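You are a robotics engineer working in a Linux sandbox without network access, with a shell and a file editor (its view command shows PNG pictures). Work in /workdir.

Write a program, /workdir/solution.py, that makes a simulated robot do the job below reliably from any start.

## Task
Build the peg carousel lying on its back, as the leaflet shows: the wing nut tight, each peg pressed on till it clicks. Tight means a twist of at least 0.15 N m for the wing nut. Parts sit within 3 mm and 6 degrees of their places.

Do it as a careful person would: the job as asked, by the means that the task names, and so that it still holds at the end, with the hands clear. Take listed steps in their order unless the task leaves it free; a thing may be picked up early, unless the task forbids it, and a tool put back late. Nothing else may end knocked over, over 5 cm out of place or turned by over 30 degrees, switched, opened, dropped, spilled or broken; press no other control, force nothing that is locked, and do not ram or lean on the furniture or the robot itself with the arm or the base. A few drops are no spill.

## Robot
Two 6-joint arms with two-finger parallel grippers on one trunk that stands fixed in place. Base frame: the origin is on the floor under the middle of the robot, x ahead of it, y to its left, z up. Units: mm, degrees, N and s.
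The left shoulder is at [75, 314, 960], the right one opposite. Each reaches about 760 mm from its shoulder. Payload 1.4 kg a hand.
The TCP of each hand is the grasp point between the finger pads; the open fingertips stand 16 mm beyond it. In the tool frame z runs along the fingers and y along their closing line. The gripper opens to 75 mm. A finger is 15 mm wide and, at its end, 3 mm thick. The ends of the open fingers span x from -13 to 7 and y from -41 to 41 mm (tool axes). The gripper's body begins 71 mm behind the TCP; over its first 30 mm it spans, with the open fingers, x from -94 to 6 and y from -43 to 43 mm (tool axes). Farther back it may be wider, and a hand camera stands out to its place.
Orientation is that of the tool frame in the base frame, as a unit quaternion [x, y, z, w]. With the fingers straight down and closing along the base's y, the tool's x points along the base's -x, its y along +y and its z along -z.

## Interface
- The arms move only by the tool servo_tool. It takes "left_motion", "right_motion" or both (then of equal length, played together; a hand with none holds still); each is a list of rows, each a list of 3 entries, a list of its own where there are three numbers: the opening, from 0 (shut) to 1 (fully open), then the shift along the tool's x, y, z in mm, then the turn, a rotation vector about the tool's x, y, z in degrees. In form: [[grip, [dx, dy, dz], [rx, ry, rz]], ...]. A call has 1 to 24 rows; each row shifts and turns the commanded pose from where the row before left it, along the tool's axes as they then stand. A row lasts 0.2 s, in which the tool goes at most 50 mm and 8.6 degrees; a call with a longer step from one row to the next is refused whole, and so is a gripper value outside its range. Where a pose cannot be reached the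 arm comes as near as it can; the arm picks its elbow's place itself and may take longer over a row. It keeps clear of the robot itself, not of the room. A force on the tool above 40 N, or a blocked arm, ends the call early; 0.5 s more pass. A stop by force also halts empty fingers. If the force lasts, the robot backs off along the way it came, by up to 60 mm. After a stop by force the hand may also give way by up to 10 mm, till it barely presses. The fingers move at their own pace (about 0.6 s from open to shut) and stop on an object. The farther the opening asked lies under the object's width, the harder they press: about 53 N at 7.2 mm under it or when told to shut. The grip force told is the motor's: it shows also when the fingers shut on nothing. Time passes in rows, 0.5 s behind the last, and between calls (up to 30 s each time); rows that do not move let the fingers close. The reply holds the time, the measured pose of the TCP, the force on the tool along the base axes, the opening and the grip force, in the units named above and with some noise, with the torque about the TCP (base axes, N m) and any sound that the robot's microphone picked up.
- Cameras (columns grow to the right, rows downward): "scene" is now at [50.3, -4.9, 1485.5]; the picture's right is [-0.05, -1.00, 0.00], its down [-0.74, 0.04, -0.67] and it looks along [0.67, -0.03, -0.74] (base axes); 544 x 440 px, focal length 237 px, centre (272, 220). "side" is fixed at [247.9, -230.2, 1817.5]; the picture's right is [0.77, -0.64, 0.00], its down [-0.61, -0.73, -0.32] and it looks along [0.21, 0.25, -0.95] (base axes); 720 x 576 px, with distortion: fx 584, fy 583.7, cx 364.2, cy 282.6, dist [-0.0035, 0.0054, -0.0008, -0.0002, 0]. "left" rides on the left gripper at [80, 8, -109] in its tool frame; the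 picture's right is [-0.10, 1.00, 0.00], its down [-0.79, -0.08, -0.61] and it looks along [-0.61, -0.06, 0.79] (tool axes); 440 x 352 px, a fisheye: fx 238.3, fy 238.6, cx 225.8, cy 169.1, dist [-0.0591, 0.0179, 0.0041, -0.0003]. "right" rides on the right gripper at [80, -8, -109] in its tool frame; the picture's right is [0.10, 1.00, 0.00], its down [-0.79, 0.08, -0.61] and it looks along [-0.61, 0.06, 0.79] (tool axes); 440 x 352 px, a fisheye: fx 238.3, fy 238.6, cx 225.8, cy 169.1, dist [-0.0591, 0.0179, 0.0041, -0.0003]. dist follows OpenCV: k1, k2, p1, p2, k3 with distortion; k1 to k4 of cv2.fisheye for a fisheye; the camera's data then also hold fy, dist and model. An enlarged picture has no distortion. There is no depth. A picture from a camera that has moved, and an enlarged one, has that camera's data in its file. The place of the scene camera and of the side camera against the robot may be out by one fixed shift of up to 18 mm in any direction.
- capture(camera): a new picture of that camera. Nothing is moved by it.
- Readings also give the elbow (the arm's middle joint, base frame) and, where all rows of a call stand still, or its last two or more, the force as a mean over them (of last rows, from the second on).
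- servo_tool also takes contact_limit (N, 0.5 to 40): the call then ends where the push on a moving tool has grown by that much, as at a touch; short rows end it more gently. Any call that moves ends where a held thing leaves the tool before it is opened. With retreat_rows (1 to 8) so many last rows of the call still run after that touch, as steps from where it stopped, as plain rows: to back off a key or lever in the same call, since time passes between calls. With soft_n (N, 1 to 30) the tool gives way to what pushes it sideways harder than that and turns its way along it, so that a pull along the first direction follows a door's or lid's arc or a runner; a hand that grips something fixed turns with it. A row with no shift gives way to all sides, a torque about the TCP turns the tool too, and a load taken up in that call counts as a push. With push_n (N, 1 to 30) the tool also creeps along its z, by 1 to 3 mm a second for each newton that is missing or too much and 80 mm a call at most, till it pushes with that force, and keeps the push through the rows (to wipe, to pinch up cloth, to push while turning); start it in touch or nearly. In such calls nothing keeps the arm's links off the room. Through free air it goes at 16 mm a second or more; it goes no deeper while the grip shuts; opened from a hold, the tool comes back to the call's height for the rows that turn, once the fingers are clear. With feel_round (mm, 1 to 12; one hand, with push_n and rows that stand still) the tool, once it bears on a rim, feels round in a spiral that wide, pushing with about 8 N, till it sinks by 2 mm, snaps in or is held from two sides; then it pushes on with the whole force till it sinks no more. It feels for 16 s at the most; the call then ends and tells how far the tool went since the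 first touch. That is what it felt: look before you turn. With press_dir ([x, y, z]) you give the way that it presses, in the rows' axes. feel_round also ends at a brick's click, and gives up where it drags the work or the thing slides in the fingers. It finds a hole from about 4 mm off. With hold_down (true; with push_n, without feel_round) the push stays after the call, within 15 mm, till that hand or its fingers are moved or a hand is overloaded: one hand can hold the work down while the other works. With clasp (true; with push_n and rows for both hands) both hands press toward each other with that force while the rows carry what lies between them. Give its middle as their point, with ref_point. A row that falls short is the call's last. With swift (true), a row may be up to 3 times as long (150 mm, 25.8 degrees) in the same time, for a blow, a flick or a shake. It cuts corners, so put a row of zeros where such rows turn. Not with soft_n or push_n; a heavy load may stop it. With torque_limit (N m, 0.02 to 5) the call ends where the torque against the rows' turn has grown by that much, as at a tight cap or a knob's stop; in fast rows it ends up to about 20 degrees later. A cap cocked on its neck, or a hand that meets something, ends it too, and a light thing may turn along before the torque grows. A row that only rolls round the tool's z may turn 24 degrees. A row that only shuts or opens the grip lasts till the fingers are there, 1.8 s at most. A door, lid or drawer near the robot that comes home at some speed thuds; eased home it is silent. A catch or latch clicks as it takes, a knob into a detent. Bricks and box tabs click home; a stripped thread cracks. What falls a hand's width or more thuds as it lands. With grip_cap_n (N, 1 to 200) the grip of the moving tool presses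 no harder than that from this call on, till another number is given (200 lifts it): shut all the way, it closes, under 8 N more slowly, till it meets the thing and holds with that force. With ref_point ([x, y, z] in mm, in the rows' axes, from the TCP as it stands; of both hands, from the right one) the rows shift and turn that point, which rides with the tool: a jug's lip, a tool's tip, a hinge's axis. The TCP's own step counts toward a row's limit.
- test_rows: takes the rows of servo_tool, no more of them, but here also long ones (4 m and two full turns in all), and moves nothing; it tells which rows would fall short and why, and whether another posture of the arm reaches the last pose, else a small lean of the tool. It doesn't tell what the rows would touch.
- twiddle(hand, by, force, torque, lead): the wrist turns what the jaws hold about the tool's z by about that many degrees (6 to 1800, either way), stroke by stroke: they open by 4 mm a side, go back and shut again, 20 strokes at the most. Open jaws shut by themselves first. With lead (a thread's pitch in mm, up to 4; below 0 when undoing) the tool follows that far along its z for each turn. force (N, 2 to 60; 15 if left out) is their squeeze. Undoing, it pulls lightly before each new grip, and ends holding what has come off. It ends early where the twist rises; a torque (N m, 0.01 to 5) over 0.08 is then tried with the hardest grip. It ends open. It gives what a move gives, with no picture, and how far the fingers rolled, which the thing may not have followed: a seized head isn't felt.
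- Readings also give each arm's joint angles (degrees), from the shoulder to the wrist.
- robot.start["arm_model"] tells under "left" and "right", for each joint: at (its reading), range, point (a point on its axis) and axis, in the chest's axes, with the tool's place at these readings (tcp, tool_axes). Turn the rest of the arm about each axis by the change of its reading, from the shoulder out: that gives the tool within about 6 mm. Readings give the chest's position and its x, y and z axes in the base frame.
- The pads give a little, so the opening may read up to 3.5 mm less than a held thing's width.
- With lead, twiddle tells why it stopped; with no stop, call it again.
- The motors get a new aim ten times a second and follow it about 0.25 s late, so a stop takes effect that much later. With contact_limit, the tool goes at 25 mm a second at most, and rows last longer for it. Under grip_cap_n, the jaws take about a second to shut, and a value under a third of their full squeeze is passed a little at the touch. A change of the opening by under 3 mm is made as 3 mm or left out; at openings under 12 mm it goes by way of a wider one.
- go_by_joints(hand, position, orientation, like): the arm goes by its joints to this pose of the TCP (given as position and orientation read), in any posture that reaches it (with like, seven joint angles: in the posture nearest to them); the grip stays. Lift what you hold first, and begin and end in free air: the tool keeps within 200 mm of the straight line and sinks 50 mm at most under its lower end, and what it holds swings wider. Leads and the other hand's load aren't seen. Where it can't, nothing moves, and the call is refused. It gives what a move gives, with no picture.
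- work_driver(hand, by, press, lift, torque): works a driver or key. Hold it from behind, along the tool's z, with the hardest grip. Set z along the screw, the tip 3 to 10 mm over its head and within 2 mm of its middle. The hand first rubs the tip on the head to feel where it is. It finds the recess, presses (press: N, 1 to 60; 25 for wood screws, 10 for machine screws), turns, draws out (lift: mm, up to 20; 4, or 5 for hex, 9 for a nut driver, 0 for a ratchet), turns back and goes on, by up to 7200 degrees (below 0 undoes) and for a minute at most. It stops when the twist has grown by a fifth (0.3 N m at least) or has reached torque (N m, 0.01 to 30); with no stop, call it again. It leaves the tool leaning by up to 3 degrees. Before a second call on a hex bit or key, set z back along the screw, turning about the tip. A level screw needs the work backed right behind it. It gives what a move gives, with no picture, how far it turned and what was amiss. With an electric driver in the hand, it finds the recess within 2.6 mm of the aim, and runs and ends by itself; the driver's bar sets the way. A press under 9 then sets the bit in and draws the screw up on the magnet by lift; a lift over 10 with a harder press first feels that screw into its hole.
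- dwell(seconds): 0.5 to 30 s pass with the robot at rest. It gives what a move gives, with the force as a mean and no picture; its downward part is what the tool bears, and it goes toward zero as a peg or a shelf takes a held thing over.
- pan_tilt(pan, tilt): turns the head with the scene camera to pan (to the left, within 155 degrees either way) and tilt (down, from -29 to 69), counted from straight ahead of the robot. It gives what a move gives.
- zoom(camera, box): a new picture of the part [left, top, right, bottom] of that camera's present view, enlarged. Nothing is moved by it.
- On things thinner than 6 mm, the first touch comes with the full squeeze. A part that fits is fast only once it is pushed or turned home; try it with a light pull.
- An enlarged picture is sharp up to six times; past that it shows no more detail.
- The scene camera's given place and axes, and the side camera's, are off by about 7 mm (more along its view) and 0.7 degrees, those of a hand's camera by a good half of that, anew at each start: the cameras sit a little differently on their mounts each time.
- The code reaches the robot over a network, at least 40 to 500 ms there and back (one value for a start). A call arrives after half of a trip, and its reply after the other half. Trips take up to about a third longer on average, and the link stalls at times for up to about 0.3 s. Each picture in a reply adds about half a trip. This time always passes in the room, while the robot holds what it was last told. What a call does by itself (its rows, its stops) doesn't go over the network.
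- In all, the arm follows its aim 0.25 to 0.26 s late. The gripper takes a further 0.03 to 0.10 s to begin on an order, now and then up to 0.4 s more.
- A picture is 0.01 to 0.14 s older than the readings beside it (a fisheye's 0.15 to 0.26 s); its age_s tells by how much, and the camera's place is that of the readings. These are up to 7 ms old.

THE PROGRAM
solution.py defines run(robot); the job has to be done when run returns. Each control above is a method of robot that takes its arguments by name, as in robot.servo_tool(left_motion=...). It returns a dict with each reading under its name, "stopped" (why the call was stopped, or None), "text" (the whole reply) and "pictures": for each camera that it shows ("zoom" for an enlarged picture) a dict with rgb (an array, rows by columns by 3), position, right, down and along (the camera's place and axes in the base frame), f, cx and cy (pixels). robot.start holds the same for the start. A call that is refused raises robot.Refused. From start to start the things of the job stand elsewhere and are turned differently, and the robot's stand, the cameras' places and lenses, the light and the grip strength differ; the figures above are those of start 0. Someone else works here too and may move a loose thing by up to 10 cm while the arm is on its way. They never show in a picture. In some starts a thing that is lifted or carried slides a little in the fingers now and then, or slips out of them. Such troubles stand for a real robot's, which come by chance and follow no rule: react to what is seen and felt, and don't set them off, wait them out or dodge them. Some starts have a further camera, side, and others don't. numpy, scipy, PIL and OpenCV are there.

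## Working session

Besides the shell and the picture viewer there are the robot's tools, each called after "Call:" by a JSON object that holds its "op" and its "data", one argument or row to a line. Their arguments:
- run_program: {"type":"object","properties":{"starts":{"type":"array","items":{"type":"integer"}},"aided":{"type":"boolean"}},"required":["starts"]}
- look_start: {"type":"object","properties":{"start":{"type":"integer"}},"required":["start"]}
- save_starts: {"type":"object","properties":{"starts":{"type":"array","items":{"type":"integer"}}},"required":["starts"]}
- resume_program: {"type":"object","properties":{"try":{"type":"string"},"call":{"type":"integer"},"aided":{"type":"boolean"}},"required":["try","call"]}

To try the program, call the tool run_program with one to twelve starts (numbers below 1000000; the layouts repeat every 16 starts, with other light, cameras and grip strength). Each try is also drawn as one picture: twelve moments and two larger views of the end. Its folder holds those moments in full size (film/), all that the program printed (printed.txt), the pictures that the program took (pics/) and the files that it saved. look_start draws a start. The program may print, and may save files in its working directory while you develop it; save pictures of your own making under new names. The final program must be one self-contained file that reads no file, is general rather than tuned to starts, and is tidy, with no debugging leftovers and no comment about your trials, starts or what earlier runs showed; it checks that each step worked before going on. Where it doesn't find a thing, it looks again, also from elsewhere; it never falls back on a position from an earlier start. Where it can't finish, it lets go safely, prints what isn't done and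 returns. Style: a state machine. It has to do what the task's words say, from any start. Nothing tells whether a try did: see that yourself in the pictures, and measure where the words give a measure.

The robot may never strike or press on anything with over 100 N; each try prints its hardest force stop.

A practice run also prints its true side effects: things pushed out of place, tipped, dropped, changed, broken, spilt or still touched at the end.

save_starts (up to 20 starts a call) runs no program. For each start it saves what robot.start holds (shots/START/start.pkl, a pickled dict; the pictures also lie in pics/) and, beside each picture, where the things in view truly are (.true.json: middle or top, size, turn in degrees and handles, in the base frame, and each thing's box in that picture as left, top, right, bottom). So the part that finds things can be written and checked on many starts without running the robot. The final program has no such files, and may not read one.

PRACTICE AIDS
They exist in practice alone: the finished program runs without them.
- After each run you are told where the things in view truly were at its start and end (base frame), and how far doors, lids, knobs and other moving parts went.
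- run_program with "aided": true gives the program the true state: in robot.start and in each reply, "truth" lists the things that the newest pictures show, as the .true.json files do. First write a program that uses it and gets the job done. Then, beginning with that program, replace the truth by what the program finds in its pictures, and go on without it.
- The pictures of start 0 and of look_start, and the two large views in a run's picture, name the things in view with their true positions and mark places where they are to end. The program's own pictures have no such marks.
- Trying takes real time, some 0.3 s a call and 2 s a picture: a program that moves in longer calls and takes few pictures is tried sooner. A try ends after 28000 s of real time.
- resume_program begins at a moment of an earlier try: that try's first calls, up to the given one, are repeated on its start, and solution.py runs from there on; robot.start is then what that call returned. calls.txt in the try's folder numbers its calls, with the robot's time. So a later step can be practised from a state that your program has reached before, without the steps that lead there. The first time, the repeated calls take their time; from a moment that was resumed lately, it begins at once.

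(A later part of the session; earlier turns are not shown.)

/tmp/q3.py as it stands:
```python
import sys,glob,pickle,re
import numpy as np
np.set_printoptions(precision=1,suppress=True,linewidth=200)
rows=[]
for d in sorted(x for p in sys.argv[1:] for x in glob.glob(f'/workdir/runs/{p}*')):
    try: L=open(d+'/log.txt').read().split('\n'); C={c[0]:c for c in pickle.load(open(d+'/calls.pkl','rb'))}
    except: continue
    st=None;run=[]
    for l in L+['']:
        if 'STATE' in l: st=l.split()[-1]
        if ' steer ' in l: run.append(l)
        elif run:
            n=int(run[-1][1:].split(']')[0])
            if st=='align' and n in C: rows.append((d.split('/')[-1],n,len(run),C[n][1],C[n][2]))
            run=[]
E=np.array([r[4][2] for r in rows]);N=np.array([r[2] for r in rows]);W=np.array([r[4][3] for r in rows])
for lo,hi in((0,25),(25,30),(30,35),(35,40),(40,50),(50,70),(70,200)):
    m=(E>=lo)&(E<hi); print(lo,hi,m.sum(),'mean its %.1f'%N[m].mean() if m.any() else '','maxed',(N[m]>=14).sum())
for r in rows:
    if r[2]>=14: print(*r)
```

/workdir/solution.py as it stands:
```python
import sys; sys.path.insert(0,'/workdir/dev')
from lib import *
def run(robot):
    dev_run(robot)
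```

Call:
{"op": "run_program", "data": {
  "starts": [198,185,196,190,187,186],
  "aided": true
}}

```text
start 198: the program ran to its end; ended at 2021 s after 1181 calls; force stops 0; side effects: none; picture: runs/064_start198/film.png
truly, at the start (base frame, mm): carousel hub middle [584.0, -132.0, 761.0], turned -67.0 degrees; carousel arm middle [415.0, 192.0, 758.0], turned -89.0 degrees; carousel arm middle [458.0, 193.0, 758.0], turned -89.0 degrees; carousel arm middle [501.0, 193.0, 758.0], turned -89.0 degrees; carousel arm middle [544.0, 194.0, 758.0], turned -89.0 degrees; carousel arm middle [587.0, 194.0, 758.0], turned -89.0 degrees; carousel arm middle [630.0, 195.0, 758.0], turned -89.0 degrees; locking disc middle [576.0, -353.0, 749.0], turned -85.0 degrees; swivel peg middle [414.0, -342.0, 781.0], turned -85.0 degrees; swivel peg middle [421.0, -417.0, 781.0], turned -85.0 degrees; swivel peg middle [427.0, -491.0, 781.0], turned -85.0 degrees; swivel peg middle [484.0, -336.0, 781.0], turned -85.0 degrees; swivel peg middle [491.0, -410.0, 781.0], turned -85.0 degrees; swivel peg middle [497.0, -485.0, 781.0], turned -85.0 degrees; wing nut middle [585.0, -457.0, 755.0], turned -85.0 degrees; arm tray middle [523.0, 194.0, 746.0], turned -89.0 degrees
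truly, at the end (base frame, mm): carousel hub middle [492.0, -88.0, 761.0], turned -59.0 degrees; carousel arm middle [391.0, -109.0, 754.0], turned -179.0 degrees; carousel arm middle [494.0, -47.0, 754.0], turned 61.0 degrees; carousel arm middle [530.0, -106.0, 754.0], turned 1.0 degrees; carousel arm middle [496.0, -166.0, 754.0], turned -59.0 degrees; carousel arm middle [428.0, -168.0, 754.0], turned -118.0 degrees; carousel arm middle [424.0, -49.0, 754.0], turned 122.0 degrees; locking disc middle [461.0, -107.0, 763.0], turned 43.0 degrees; swivel peg middle [406.0, -210.0, 795.0], turned -117.0 degrees; swivel peg middle [577.0, -106.0, 795.0], turned 0.0 degrees; swivel peg middle [399.0, -9.0, 795.0], turned -59.0 degrees; swivel peg middle [516.0, -5.0, 795.0], turned 60.0 degrees; swivel peg middle [345.0, -110.0, 795.0], turned 1.0 degrees; swivel peg middle [520.0, -207.0, 795.0], turned -59.0 degrees; wing nut middle [460.0, -108.0, 779.0], turned 141.0 degrees; peg tray middle [504.0, -409.0, 746.0], turned -85.0 degrees
release: the arm is not to be seen on its seat
The carousel is built.
real 1480 s, cpu 214 s

start 185: the program ran to its end; ended at 2206 s after 1042 calls; force stops 0; side effects: none; picture: runs/064_start185/film.png
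truly, at the start (base frame, mm): carousel hub middle [543.0, -87.0, 761.0], turned 22.0 degrees; carousel arm middle [424.0, 153.0, 758.0], turned -75.0 degrees; carousel arm middle [465.0, 165.0, 758.0], turned -75.0 degrees; carousel arm middle [507.0, 176.0, 758.0], turned -75.0 degrees; carousel arm middle [558.0, 179.0, 758.0], turned -79.0 degrees; carousel arm middle [590.0, 199.0, 758.0], turned -75.0 degrees; carousel arm middle [631.0, 211.0, 758.0], turned -75.0 degrees; locking disc middle [586.0, -301.0, 749.0], turned -86.0 degrees; swivel peg middle [424.0, -288.0, 781.0], turned -86.0 degrees; swivel peg middle [430.0, -363.0, 781.0], turned -86.0 degrees; swivel peg middle [436.0, -438.0, 781.0], turned -86.0 degrees; swivel peg middle [494.0, -283.0, 781.0], turned -86.0 degrees; swivel peg middle [500.0, -357.0, 781.0], turned -86.0 degrees; swivel peg middle [506.0, -432.0, 781.0], turned -86.0 degrees; wing nut middle [594.0, -405.0, 755.0], turned -86.0 degrees; peg tray middle [515.0, -356.0, 746.0], turned -86.0 degrees
truly, at the end (base frame, mm): carousel hub middle [495.0, -72.0, 761.0], turned -59.0 degrees; carousel arm middle [394.0, -93.0, 754.0], turned -179.0 degrees; carousel arm middle [498.0, -31.0, 754.0], turned 60.0 degrees; carousel arm middle [533.0, -90.0, 754.0], turned 1.0 degrees; carousel arm middle [500.0, -151.0, 754.0], turned -58.0 degrees; carousel arm middle [430.0, -152.0, 754.0], turned -119.0 degrees; carousel arm middle [427.0, -33.0, 754.0], turned 122.0 degrees; locking disc middle [464.0, -92.0, 763.0], turned -105.0 degrees; swivel peg middle [521.0, 9.0, 795.0], turned -121.0 degrees; swivel peg middle [407.0, -193.0, 795.0], turned -119.0 degrees; swivel peg middle [525.0, -190.0, 795.0], turned -57.0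 degrees; swivel peg middle [348.0, -94.0, 795.0], turned -178.0 degrees; swivel peg middle [580.0, -89.0, 795.0], turned 1.0 degrees; swivel peg middle [402.0, 7.0, 795.0], turned -59.0 degrees; wing nut middle [463.0, -91.0, 779.0], turned 136.0 degrees; peg tray middle [512.0, -356.0, 746.0], turned -86.0 degrees
release: the arm is not to be seen on its seat
The carousel is built.
real 1489 s, cpu 190 s

start 196: the program ran to its end; ended at 1836 s after 1108 calls; force stops 0; side effects: none; picture: runs/064_start196/film.png
truly, at the start (base frame, mm): carousel hub middle [621.0, -77.0, 761.0], turned -98.0 degrees; carousel arm middle [417.0, 230.0, 758.0], turned -90.0 degrees; carousel arm middle [460.0, 230.0, 758.0], turned -90.0 degrees; carousel arm middle [503.0, 230.0, 758.0], turned -90.0 degrees; carousel arm middle [546.0, 230.0, 758.0], turned -90.0 degrees; carousel arm middle [589.0, 230.0, 758.0], turned -90.0 degrees; carousel arm middle [632.0, 230.0, 758.0], turned -90.0 degrees; locking disc middle [600.0, -320.0, 749.0], turned -90.0 degrees; swivel peg middle [440.0, -295.0, 781.0], turned -90.0 degrees; swivel peg middle [440.0, -370.0, 781.0], turned -90.0 degrees; swivel peg middle [440.0, -445.0, 781.0], turned -90.0 degrees; swivel peg middle [510.0, -295.0, 781.0], turned -90.0 degrees; swivel peg middle [510.0, -370.0, 781.0], turned -90.0 degrees; swivel peg middle [510.0, -445.0, 781.0], turned -90.0 degrees; wing nut middle [600.0, -425.0, 755.0], turned -90.0 degrees; arm tray middle [525.0, 230.0, 746.0], turned -90.0 degrees
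truly, at the end (base frame, mm): carousel hub middle [473.0, -46.0, 761.0], turned -31.0 degrees; carousel arm middle [451.0, -146.0, 754.0], turned -92.0 degrees; carousel arm middle [455.0, -8.0, 754.0], turned 89.0 degrees; carousel arm middle [515.0, -44.0, 754.0], turned 28.0 degrees; carousel arm middle [512.0, -114.0, 754.0], turned -32.0 degrees; carousel arm middle [393.0, -110.0, 754.0], turned -151.0 degrees; carousel arm middle [394.0, -41.0, 754.0], turned 149.0 degrees; locking disc middle [453.0, -77.0, 763.0], turned -71.0 degrees; swivel peg middle [352.0, -133.0, 795.0], turned 29.0 degrees; swivel peg middle [456.0, 39.0, 795.0], turned 88.0 degrees; swivel peg middle [449.0, -193.0, 795.0], turned 89.0 degrees; swivel peg middle [354.0, -17.0, 795.0], turned 149.0 degrees; swivel peg middle [556.0, -23.0, 795.0], turned 28.0 degrees; swivel peg middle [551.0, -138.0, 795.0], turned -32.0 degrees; wing nut middle [453.0, -77.0, 779.0], turned 169.0 degrees; peg tray middle [524.0, -369.0, 746.0], turned -90.0 degrees
The carousel is built.
real 1318 s, cpu 213 s

start 190: the program ran to its end; ended at 2572 s after 1330 calls; force stops 0; side effects: none; picture: runs/064_start190/film.png
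truly, at the start (base frame, mm): carousel hub middle [542.0, -75.0, 761.0], turned 14.0 degrees; carousel arm middle [422.0, 216.0, 758.0], turned -92.0 degrees; carousel arm middle [465.0, 215.0, 758.0], turned -92.0 degrees; carousel arm middle [508.0, 214.0, 758.0], turned -92.0 degrees; carousel arm middle [551.0, 212.0, 758.0], turned -92.0 degrees; carousel arm middle [594.0, 211.0, 758.0], turned -92.0 degrees; carousel arm middle [637.0, 210.0, 758.0], turned -92.0 degrees; locking disc middle [569.0, -306.0, 749.0], turned -81.0 degrees; swivel peg middle [407.0, -305.0, 781.0], turned -81.0 degrees; swivel peg middle [419.0, -379.0, 781.0], turned -81.0 degrees; swivel peg middle [430.0, -453.0, 781.0], turned -81.0 degrees; swivel peg middle [476.0, -295.0, 781.0], turned -81.0 degrees; swivel peg middle [488.0, -369.0, 781.0], turned -81.0 degrees; swivel peg middle [499.0, -443.0, 781.0], turned -81.0 degrees; wing nut middle [585.0, -409.0, 755.0], turned -81.0 degrees; peg tray middle [503.0, -366.0, 746.0], turned -81.0 degrees
truly, at the end (base frame, mm): carousel hub middle [485.0, -92.0, 761.0], turned -121.0 degrees; carousel arm middle [420.0, -12.0, 754.0], turned 118.0 degrees; carousel arm middle [522.0, -75.0, 754.0], turned -2.0 degrees; carousel arm middle [486.0, -134.0, 754.0], turned -62.0 degrees; carousel arm middle [418.0, -133.0, 754.0], turned -121.0 degrees; carousel arm middle [384.0, -71.0, 754.0], turned 179.0 degrees; carousel arm middle [488.0, -14.0, 754.0], turned 60.0 degrees; locking disc middle [454.0, -73.0, 763.0], turned -29.0 degrees; swivel peg middle [398.0, 29.0, 795.0], turned 119.0 degrees; swivel peg middle [394.0, -173.0, 795.0], turned -120.0 degrees; swivel peg middle [508.0, -176.0, 795.0], turned -62.0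 degrees; swivel peg middle [569.0, -77.0, 795.0], turned 178.0 degrees; swivel peg middle [337.0, -70.0, 795.0], turned 179.0 degrees; swivel peg middle [512.0, 27.0, 795.0], turned 60.0 degrees; wing nut middle [453.0, -73.0, 779.0], turned 78.0 degrees; peg tray middle [501.0, -366.0, 746.0], turned -81.0 degrees
release: the arm is not to be seen on its seat
release: the arm is not to be seen on its seat
lift_off: the arm will not go down
The carousel is built.
real 1709 s, cpu 258 s

start 187: the program ran to its end; ended at 2157 s after 1212 calls; force stops 0; side effects: none; picture: runs/064_start187/film.png
truly, at the start (base frame, mm): carousel hub middle [499.0, -86.0, 761.0], turned 128.0 degrees; carousel arm middle [417.0, 227.0, 758.0], turned -96.0 degrees; carousel arm middle [460.0, 222.0, 758.0], turned -96.0 degrees; carousel arm middle [492.0, 205.0, 758.0], turned 82.0 degrees; carousel arm middle [546.0, 213.0, 758.0], turned -96.0 degrees; carousel arm middle [588.0, 208.0, 758.0], turned -96.0 degrees; carousel arm middle [631.0, 204.0, 758.0], turned -96.0 degrees; locking disc middle [592.0, -306.0, 749.0], turned -90.0 degrees; swivel peg middle [432.0, -282.0, 781.0], turned -90.0 degrees; swivel peg middle [432.0, -357.0, 781.0], turned -90.0 degrees; swivel peg middle [433.0, -432.0, 781.0], turned -90.0 degrees; swivel peg middle [502.0, -281.0, 781.0], turned -90.0 degrees; swivel peg middle [502.0, -356.0, 781.0], turned -90.0 degrees; swivel peg middle [503.0, -431.0, 781.0], turned -90.0 degrees; wing nut middle [593.0, -411.0, 755.0], turned -90.0 degrees; peg tray middle [517.0, -356.0, 746.0], turned -90.0 degrees
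truly, at the end (base frame, mm): carousel hub middle [482.0, -37.0, 761.0], turned -40.0 degrees; carousel arm middle [393.0, -89.0, 754.0], turned -160.0 degrees; carousel arm middle [524.0, -43.0, 754.0], turned 19.0 degrees; carousel arm middle [511.0, -110.0, 754.0], turned -41.0 degrees; carousel arm middle [470.0, 2.0, 754.0], turned 81.0 degrees; carousel arm middle [447.0, -134.0, 754.0], turned -100.0 degrees; carousel arm middle [405.0, -22.0, 754.0], turned 141.0 degrees; locking disc middle [458.0, -65.0, 763.0], turned -52.0 degrees; swivel peg middle [349.0, -105.0, 795.0], turned 21.0 degrees; swivel peg middle [568.0, -27.0, 795.0], turned 19.0 degrees; swivel peg middle [477.0, 48.0, 795.0], turned -99.0 degrees; swivel peg middle [369.0, 7.0, 795.0], turned 142.0 degrees; swivel peg middle [438.0, -180.0, 795.0], turned -99.0 degrees; swivel peg middle [547.0, -141.0, 795.0], turned -41.0 degrees; wing nut middle [458.0, -66.0, 779.0], turned 161.0 degrees; peg tray middle [516.0, -356.0, 746.0], turned -90.0 degrees
shift_hub: a part is not where it was seen before
press: stopped in row 3 (right hand): the arm was blocked; the commanded pose is now the measured one
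The carousel is built.
real 1532 s, cpu 241 s

start 186: the program ran to its end; ended at 2015 s after 1123 calls; force stops 0; side effects: none; picture: runs/064_start186/film.png
truly, at the start (base frame, mm): carousel hub middle [497.0, 2.0, 761.0], turned -159.0 degrees; carousel arm middle [314.0, 347.0, 758.0], turned -92.0 degrees; carousel arm middle [357.0, 345.0, 758.0], turned -92.0 degrees; carousel arm middle [400.0, 343.0, 758.0], turned -92.0 degrees; carousel arm middle [443.0, 341.0, 758.0], turned -92.0 degrees; carousel arm middle [486.0, 340.0, 758.0], turned -92.0 degrees; carousel arm middle [529.0, 338.0, 758.0], turned -92.0 degrees; locking disc middle [508.0, -220.0, 749.0], turned -93.0 degrees; swivel peg middle [349.0, -186.0, 781.0], turned -93.0 degrees; swivel peg middle [345.0, -261.0, 781.0], turned -93.0 degrees; swivel peg middle [341.0, -336.0, 781.0], turned -93.0 degrees; swivel peg middle [419.0, -190.0, 781.0], turned -93.0 degrees; swivel peg middle [415.0, -265.0, 781.0], turned -93.0 degrees; swivel peg middle [411.0, -340.0, 781.0], turned -93.0 degrees; wing nut middle [502.0, -325.0, 755.0], turned -93.0 degrees; arm tray middle [422.0, 343.0, 746.0], turned -92.0 degrees
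truly, at the end (base frame, mm): carousel hub middle [334.0, 65.0, 761.0], turned 48.0 degrees; carousel arm middle [382.0, -25.0, 754.0], turned -72.0 degrees; carousel arm middle [429.0, 26.0, 754.0], turned -12.0 degrees; carousel arm middle [340.0, 107.0, 754.0], turned 108.0 degrees; carousel arm middle [293.0, 56.0, 754.0], turned 167.0 degrees; carousel arm middle [407.0, 92.0, 754.0], turned 48.0 degrees; carousel arm middle [315.0, -10.0, 754.0], turned -133.0 degrees; locking disc middle [361.0, 41.0, 763.0], turned 91.0 degrees; swivel peg middle [248.0, 66.0, 795.0], turned 168.0 degrees; swivel peg middle [396.0, -70.0, 795.0], turned 109.0 degrees; swivel peg middle [474.0, 17.0, 795.0], turned -12.0 degrees; swivel peg middle [283.0, -44.0, 795.0], turned 48.0 degrees; swivel peg middle [439.0, 127.0, 795.0], turned -131.0 degrees; swivel peg middle [326.0, 152.0, 795.0], turned -72.0 degrees; wing nut middle [361.0, 41.0, 779.0], turned 40.0 degrees; arm tray middle [422.0, 343.0, 746.0], turned -92.0 degrees
The carousel is built.
real 1547 s, cpu 192 s
```

```bash
cd /workdir && cp final_061.py solution.py; for s in 198 185 190; do echo == $s; grep -v -E "steer|reset|SWING|spot|swings" runs/064_start$s/log.txt | grep -B16 -A5 "TROUBLE" | grep -E "grasp arm|measure off|entered|released|TROUBLE|TRUTH|force|landing|seated|width" | cut -c1-420; done; python /tmp/q3.py 064 | head -8
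```

```text
== 198
[236] landing [-0.6  1.6] [0.2 0.8 0.2]
[240] measure off [ 2.3  1.2 17. ] [ 0.1 -0.1 -0.2] base 739.62 [0.2 0.4] TRUE [ 0.4  0.8 16. ] tilt 1 zero [ 0.1  1.4  0.7 -0.2 -0.4  1.9]
[240] landing [ 0.5 -0.8] [-0.4  0.3 -0.2]
[241] entered [-0.4 -2.4  7.1] [-0.9  1.1  1.8]
[244] measure off [-2.4  0.3  4. ] [0.  2.  0.3] base 739.48 [0.3 0.4] TRUE [ 0.4 -0.1  1. ] tilt 1 zero [ 0.1  1.4  0.7 -0.2 -0.4  1.9]
[247] measure off [-0.2  0.3  1.5] [-0.  -0.4 -1.5] base 739.09 [0.2 0.5] TRUE [-0.3 -0.1  1. ] tilt 1 zero [ 0.1  1.4  0.7 -0.2 -0.4  1.9]
[247] force [-6.4  5.9  1.2]
[251] released 0.47 174 [ 7.7  0.9 -4.3] [-0.1 -1.7  0.2]
[251] TROUBLE the arm is not to be seen on its seat
[252] TRUTH [('carousel hub', [423.0, -58.0, 761.0], 28.0, 0), ('carousel arm', [437.0, -160.0, 754.0], -93.0, 0), ('carousel arm', [383.0, -52.0, 754.0], 145.0, 0), ('carousel arm', [445.0, -21.0, 754.0], 86.0, 0), ('carousel arm', [502.0, -59.0, 754.0], 26.0, 0), ('carousel arm', [499.0, -128.0, 754.0], -33.0, 0), ('carousel arm', [630.0, 195.0, 758.0], -89.0, 0), ('locking disc', [576.0, -353.0, 749.0], -85.0, 0),
[261] seated [(1, 0.89), (1, 0.92), (1, 0.91), (1, 0.9), (0, 0.93), (0, 0.16), (0, 0.27), (0, 0.37), (0, 0.18), (0, 0.1), (0, 0.14), (0, 0.07), (0, 0.09), (0, 0.02)]
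== 185
[257] measure off [ 3.8  0.6 18.2] [ 0.9 -1.5  0.5] base 741.40 [ 0.2 -0.1] TRUE [ 2.1  0.5 20. ] tilt 2 zero [ 0.   1.5  0.8 -2.2  0.3  1.2]
[257] landing [0.9 1. ] [ 1.  -0.7  0.5]
[263] measure off [ 1.8 -0.6 17.2] [ 0.  -1.1  0.2] base 741.19 [ 0.1 -0.1] TRUE [ 0.5  0.2 19. ] tilt 2 zero [ 0.   1.5  0.8 -2.2  0.3  1.2]
[263] landing [-0.8 -0.2] [ 0.1 -0.4  0.2]
[264] entered [-1.4 -0.5  8.8] [-1.   0.7  2.6]
[267] measure off [ 0.1 -0.1  0.3] [ 0.1 -1.6  0.3] base 741.05 [ 0.3 -0.2] TRUE [0.  0.5 1. ] tilt 1 zero [ 0.   1.5  0.8 -2.2  0.3  1.2]
[267] force [-2.2  2.9 -0.2]
[271] released 0.39 185 [ 1.7  1.1 -0.2] [-0.5  0.3  0.7]
[271] TROUBLE the arm is not to be seen on its seat
[272] TRUTH [('carousel hub', [424.0, -56.0, 761.0], 23.0, 0), ('carousel arm', [419.0, 174.0, 758.0], -74.0, 0), ('carousel arm', [384.0, -48.0, 754.0], 142.0, 0), ('carousel arm', [449.0, -22.0, 754.0], 81.0, 0), ('carousel arm', [503.0, -64.0, 754.0], 20.0, 0), ('carousel arm', [495.0, -131.0, 754.0], -36.0, 0), ('carousel arm', [627.0, 231.0, 758.0], -75.0, 0), ('locking disc', [586.0, -301.0, 749.0], -86.0, 0), 
[281] seated [(1, 0.92), (1, 0.92), (1, 0.91), (0, 0.91), (0, 0.14), (0, 0.24), (0, 0.27), (0, 0.45), (0, 0.22), (0, 0.09), (0, 0.09), (0, 0.09), (0, 0.16), (0, 0.0)]
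== 190
[152] measure off [-2.3 -1.5 37.6] [ 0.3 -0.3 -0.1] base 740.10 [-0.1  0.7] TRUE [-3.  -1.4 37. ] tilt 1 zero [ 0.   0.4  0.5  3.5 -0.1  3. ]
[157] measure off [ 2.1  0.4 14.7] [ 0.4 -0.3  0.1] base 739.71 [-0.1  0.8] TRUE [ 1.5  0.5 14. ] tilt 1 zero [ 0.   0.4  0.5  3.5 -0.1  3. ]
[157] landing [0.4 0. ] [0.3 0.1 0.1]
[158] entered [-1.1 -0.7  8.3] [-0.4  0.5  1.7]
[161] measure off [0.1 0.  1.5] [ 0.5 -0.4  0.5] base 739.48 [0.  0.9] TRUE [-0.3  1.1  1. ] tilt 1 zero [ 0.   0.4  0.5  3.5 -0.1  3. ]
[161] force [-2.4  1.9  0.8]
[165] released 0.46 211 [-10.4   1.2   4.2] [-2.2  0.9 -0.9]
[165] TROUBLE the arm is not to be seen on its seat
[166] TRUTH [('carousel hub', [468.0, -48.0, 761.0], -59.0, 0), ('carousel arm', [422.0, 216.0, 758.0], -92.0, 0), ('carousel arm', [471.0, -7.0, 754.0], 59.0, 0), ('carousel arm', [505.0, -65.0, 754.0], 1.0, 0), ('carousel arm', [473.0, -126.0, 754.0], -58.0, 0), ('carousel arm', [594.0, 211.0, 758.0], -92.0, 0), ('carousel arm', [637.0, 210.0, 758.0], -92.0, 0), ('locking disc', [569.0, -306.0, 749.0], -81.0, 0), (
[175] seated [(1, 0.93), (1, 0.9), (0, 0.93), (0, 0.1), (0, 0.23), (0, 0.13), (0, 0.24), (0, 0.37), (0, 0.12), (0, 0.06), (0, 0.09), (0, 0.0), (0, 0.05), (0, 0.0)]
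[199] measure off [ 0.4 -3.4 35.3] [0.3 1.4 0.4] base 739.84 [0.2 0.9] TRUE [-0.6 -3.  36. ] tilt 1 zero [ 0.  -0.   0.6  3.8 -0.3  2.8]
[203] measure off [ 0.6  2.2 15.7] [ 0.9 -1.5  0. ] base 739.38 [0.4 0.8] TRUE [-0.1  2.7 17. ] tilt 1 zero [ 0.  -0.   0.6  3.8 -0.3  2.8]
[203] landing [-0.   0.2] [ 0.4 -1.3  0.1]
[204] entered [ 0.1 -1.3  6.9] [-0.2  0.2  2.5]
[207] measure off [-0.4 -0.2  0.4] [-0.4 -2.   1.3] base 739.26 [0.2 0.8] TRUE [-1.2 -0.5  1. ] tilt 1 zero [ 0.  -0.   0.6  3.8 -0.3  2.8]
[207] force [-3.9  3.7  1.2]
[211] released 0.41 183 [-1.1  1.1 -0.7] [-0.2 -2.3  0.7]
[211] TROUBLE the arm is not to be seen on its seat
[212] TRUTH [('carousel hub', [467.0, -47.0, 761.0], -60.0, 0), ('carousel arm', [422.0, 216.0, 758.0], -92.0, 0), ('carousel arm', [471.0, -6.0, 754.0], 58.0, 0), ('carousel arm', [505.0, -65.0, 754.0], 0.0, 0), ('carousel arm', [471.0, -125.0, 754.0], -58.0, 0), ('carousel arm', [401.0, -125.0, 754.0], -119.0, 0), ('carousel arm', [637.0, 210.0, 758.0], -92.0, 0), ('locking disc', [569.0, -306.0, 749.0], -81.0, 0),
[221] seated [(1, 0.93), (1, 0.91), (1, 0.91), (0, 0.93), (0, 0.23), (0, 0.1), (0, 0.27), (0, 0.38), (0, 0.1), (0, 0.05), (0, 0.1), (0, 0.1), (0, 0.03), (0, 0.0)]
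[346] measure off [-1.5 -2.5 28.6] [-0.1 -0.2 -1.2] base 739.50 [-0.1  0.6] TRUE [-3.5 -1.7 30. ] tilt 1 zero [ 0.1 -1.5 -0.2  6.9  0.   4.6]
[356] measure off [ 1.1  2.1 18.3] [ 1.  -0.6 -0.5] base 739.51 [-0.1  0.5] TRUE [-0.7  2.5 20. ] tilt 2 zero [ 0.1 -1.5 -0.2  6.9  0.   4.6]
[356] landing [-0.9  0. ] [ 0.3 -0.  -0.5]
[357] entered [-0.8 -0.8  8.6] [-4.2  3.7  3. ]
[360] measure off [-0.8  0.  10.3] [-0.1 -1.7 -0.8] base 738.37 [-0.1  0.4] TRUE [-2.4 -0.4 12. ] tilt 2 zero [ 0.1 -1.5 -0.2  6.9  0.   4.6]
[360] force [-4.   3.6  2.5]
[361] TROUBLE the arm will not go down
0 25 5 mean its 5.2 maxed 0
25 30 14 mean its 6.6 maxed 2
30 35 18 mean its 7.1 maxed 3
35 40 25 mean its 5.5 maxed 1
40 50 25 mean its 4.8 maxed 1
50 70 22 mean its 5.2 maxed 2
70 200 34 mean its 4.0 maxed 0
064_start185 152 14 left [-45.8  69.8  29.5  61.3  28.5  53. ]
```

```bash
cd /workdir && ls && cmp solution.py final_061.py && echo same && wc -l src/*.py final.py && diff final.py final_061.py
```

```text
__pycache__
dev
final.py
final_046.py
final_052.py
final_053.py
final_061.py
pics
runs
shots
solution.py
src
src_bak032
src_bak033
src_bak034
src_bak037
src_bak039
src_bak040
src_bak044
src_bak046
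src_bak052
src_bak053
src_bak061
start0
tools
v
same
   102 src/a_head.py
   123 src/b_shapes.py
    76 src/c_parts.py
   230 src/d_view.py
    76 src/e_kin.py
   226 src/f_hand.py
   155 src/g_find.py
   324 src/h_plan.py
   117 src/i_table.py
   653 src/j_job.py
  2039 final.py
  4121 total
720c720
<             if lean > 0.8 + tolerance / 2:
---
>             if lean > 0.8 + tolerance / 2 or abs(lower) > 0.22 + tolerance / 20:
722,724d721
<             elif abs(lower) > 0.22 + tolerance / 20:
<                 step[1] = lower
<                 step[3:5] *= np.abs(step[3:5]) > 0.3
1108,1110c1105,1106
<     """The strain at a seat, where an outstretched arm is too coarse. A peg's press needs reach and room to spare."""
<     elbow = hand.chain.inverse(T)[2]
<     cost = strain(hand, T, kind.width + 12, points) + max(0, 26 - elbow)
---
>     """The strain at a seat. A peg needs reach to spare, and room for the aim of its press."""
>     cost = strain(hand, T, kind.width + 12, points)
1112c1108
<         cost += 0.4 * max(0, 35 - elbow)
---
>         cost += 0.4 * max(0, 35 - hand.chain.inverse(T)[2])
1146,1147c1142,1143
< def free_places(hand, table, kind):
<     """Where on the hand's own tray there is room for a part."""
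---
> def easy_places(hand, table, kind, seats):
>     """Free places on the trays from which a part is easily brought to one of the seats."""
1153,1172c1149,1150
<             and others.query(apply(T, kind.shape.outline)[:, :2])[0].min() > 20]
< 
< 
< def fetch_cost(hand, table, kind, T):
<     """How hard it would be to bring a part from this pose to the next seat for its kind."""
<     seats = [seat for step in table.pending(kind)[:1] for seat in kind.variants(table.hub @ step.seat)]
<     return choose_grasp(hand, table, kind, Part(kind, T), seats)[0] if seats else np.inf
< 
< 
< def choose_place(hand, table, part, held):
<     """Where to set a held part down, in easy reach now and next time. A peg goes beside the pin that it stood on."""
<     kind, points = part.kind, obstacles(table.strewn())
<     if kind is PEGS:
<         places = [shifted(part.T, 20 * heading(yaw)) for yaw in ALL_ROUND]
<         options = [(tray_gap(table.trays, T[:3, 3]) / 4, T) for T in places]
<     else:
<         options = [(apart(T, pose(hand.chain.base)) / 60, T) for T in [part.T] + free_places(hand, table, kind)]
<     options = [(cost + min(99, strain(hand, T @ inv(held), hand.width + 16, points)), T) for cost, T in options]
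<     options.sort(key=lambda option: option[0])
<     return min(options[:40], key=lambda option: option[0] + min(25, fetch_cost(hand, table, kind, option[1])))[1]
---
>             and others.query(apply(T, kind.shape.outline)[:, :2])[0].min() > 20
>             and choose_grasp(hand, table, kind, Part(kind, T), seats)[0] < 9 + seat_cost(hand, kind, seats[0])]
1374,1375c1352,1353
<         hub = next((hub for hub in hubs if hub is not None), None)
<         if hub is None:
---
>         self.hub, self.loose, self.swings = next((hub for hub in hubs if hub is not None), None), [], {}
>         if self.hub is None:
1377d1354
<         self.hub, self.loose, self.swings = hub, [], {}
1822,1824c1799
<         most = 9 + seat_cost(hand, kind, table.hub @ self.step.seat)
<         places = free_places(hand, table, kind) if kind in SPARE else []
<         places = [T for T in places if fetch_cost(hand, table, kind, T) < most]
---
>         places = kind in SPARE and easy_places(hand, table, kind, kind.variants(table.hub @ self.step.seat))
1827a1803,1805
>         points, origin = obstacles(table.strewn()), self.part.T
>         self.part.T = min(places, key=lambda T: strain(hand, T @ inv(self.held), SPARE[kind].opening, points)
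>                           + kind.shape.distance(T, origin) / 100)
1835c1813
<         if step_cost(hand, table, table.hub, self.step, self.held) > (16 if kind is PEGS else 12) + 4 * self.shifts:
---
>         if step_cost(hand, table, table.hub, self.step, self.held) > 16 + 4 * self.shifts:
2008,2009c1986,1989
<         """Sets the held part down on its tray."""
<         hand, place = self.hand, choose_place(self.hand, self.table, self.part, self.held)
---
>         """Sets the held part down at its place on the tray; a peg goes beside the pin that it stood on."""
>         table, hand, part = self.table, self.hand, self.part
>         places = [shifted(part.T, 20 * (part.kind is PEGS) * heading(yaw)) for yaw in ALL_ROUND]
>         place = min(places, key=lambda T: tray_gap(table.trays, T[:3, 3]))
```

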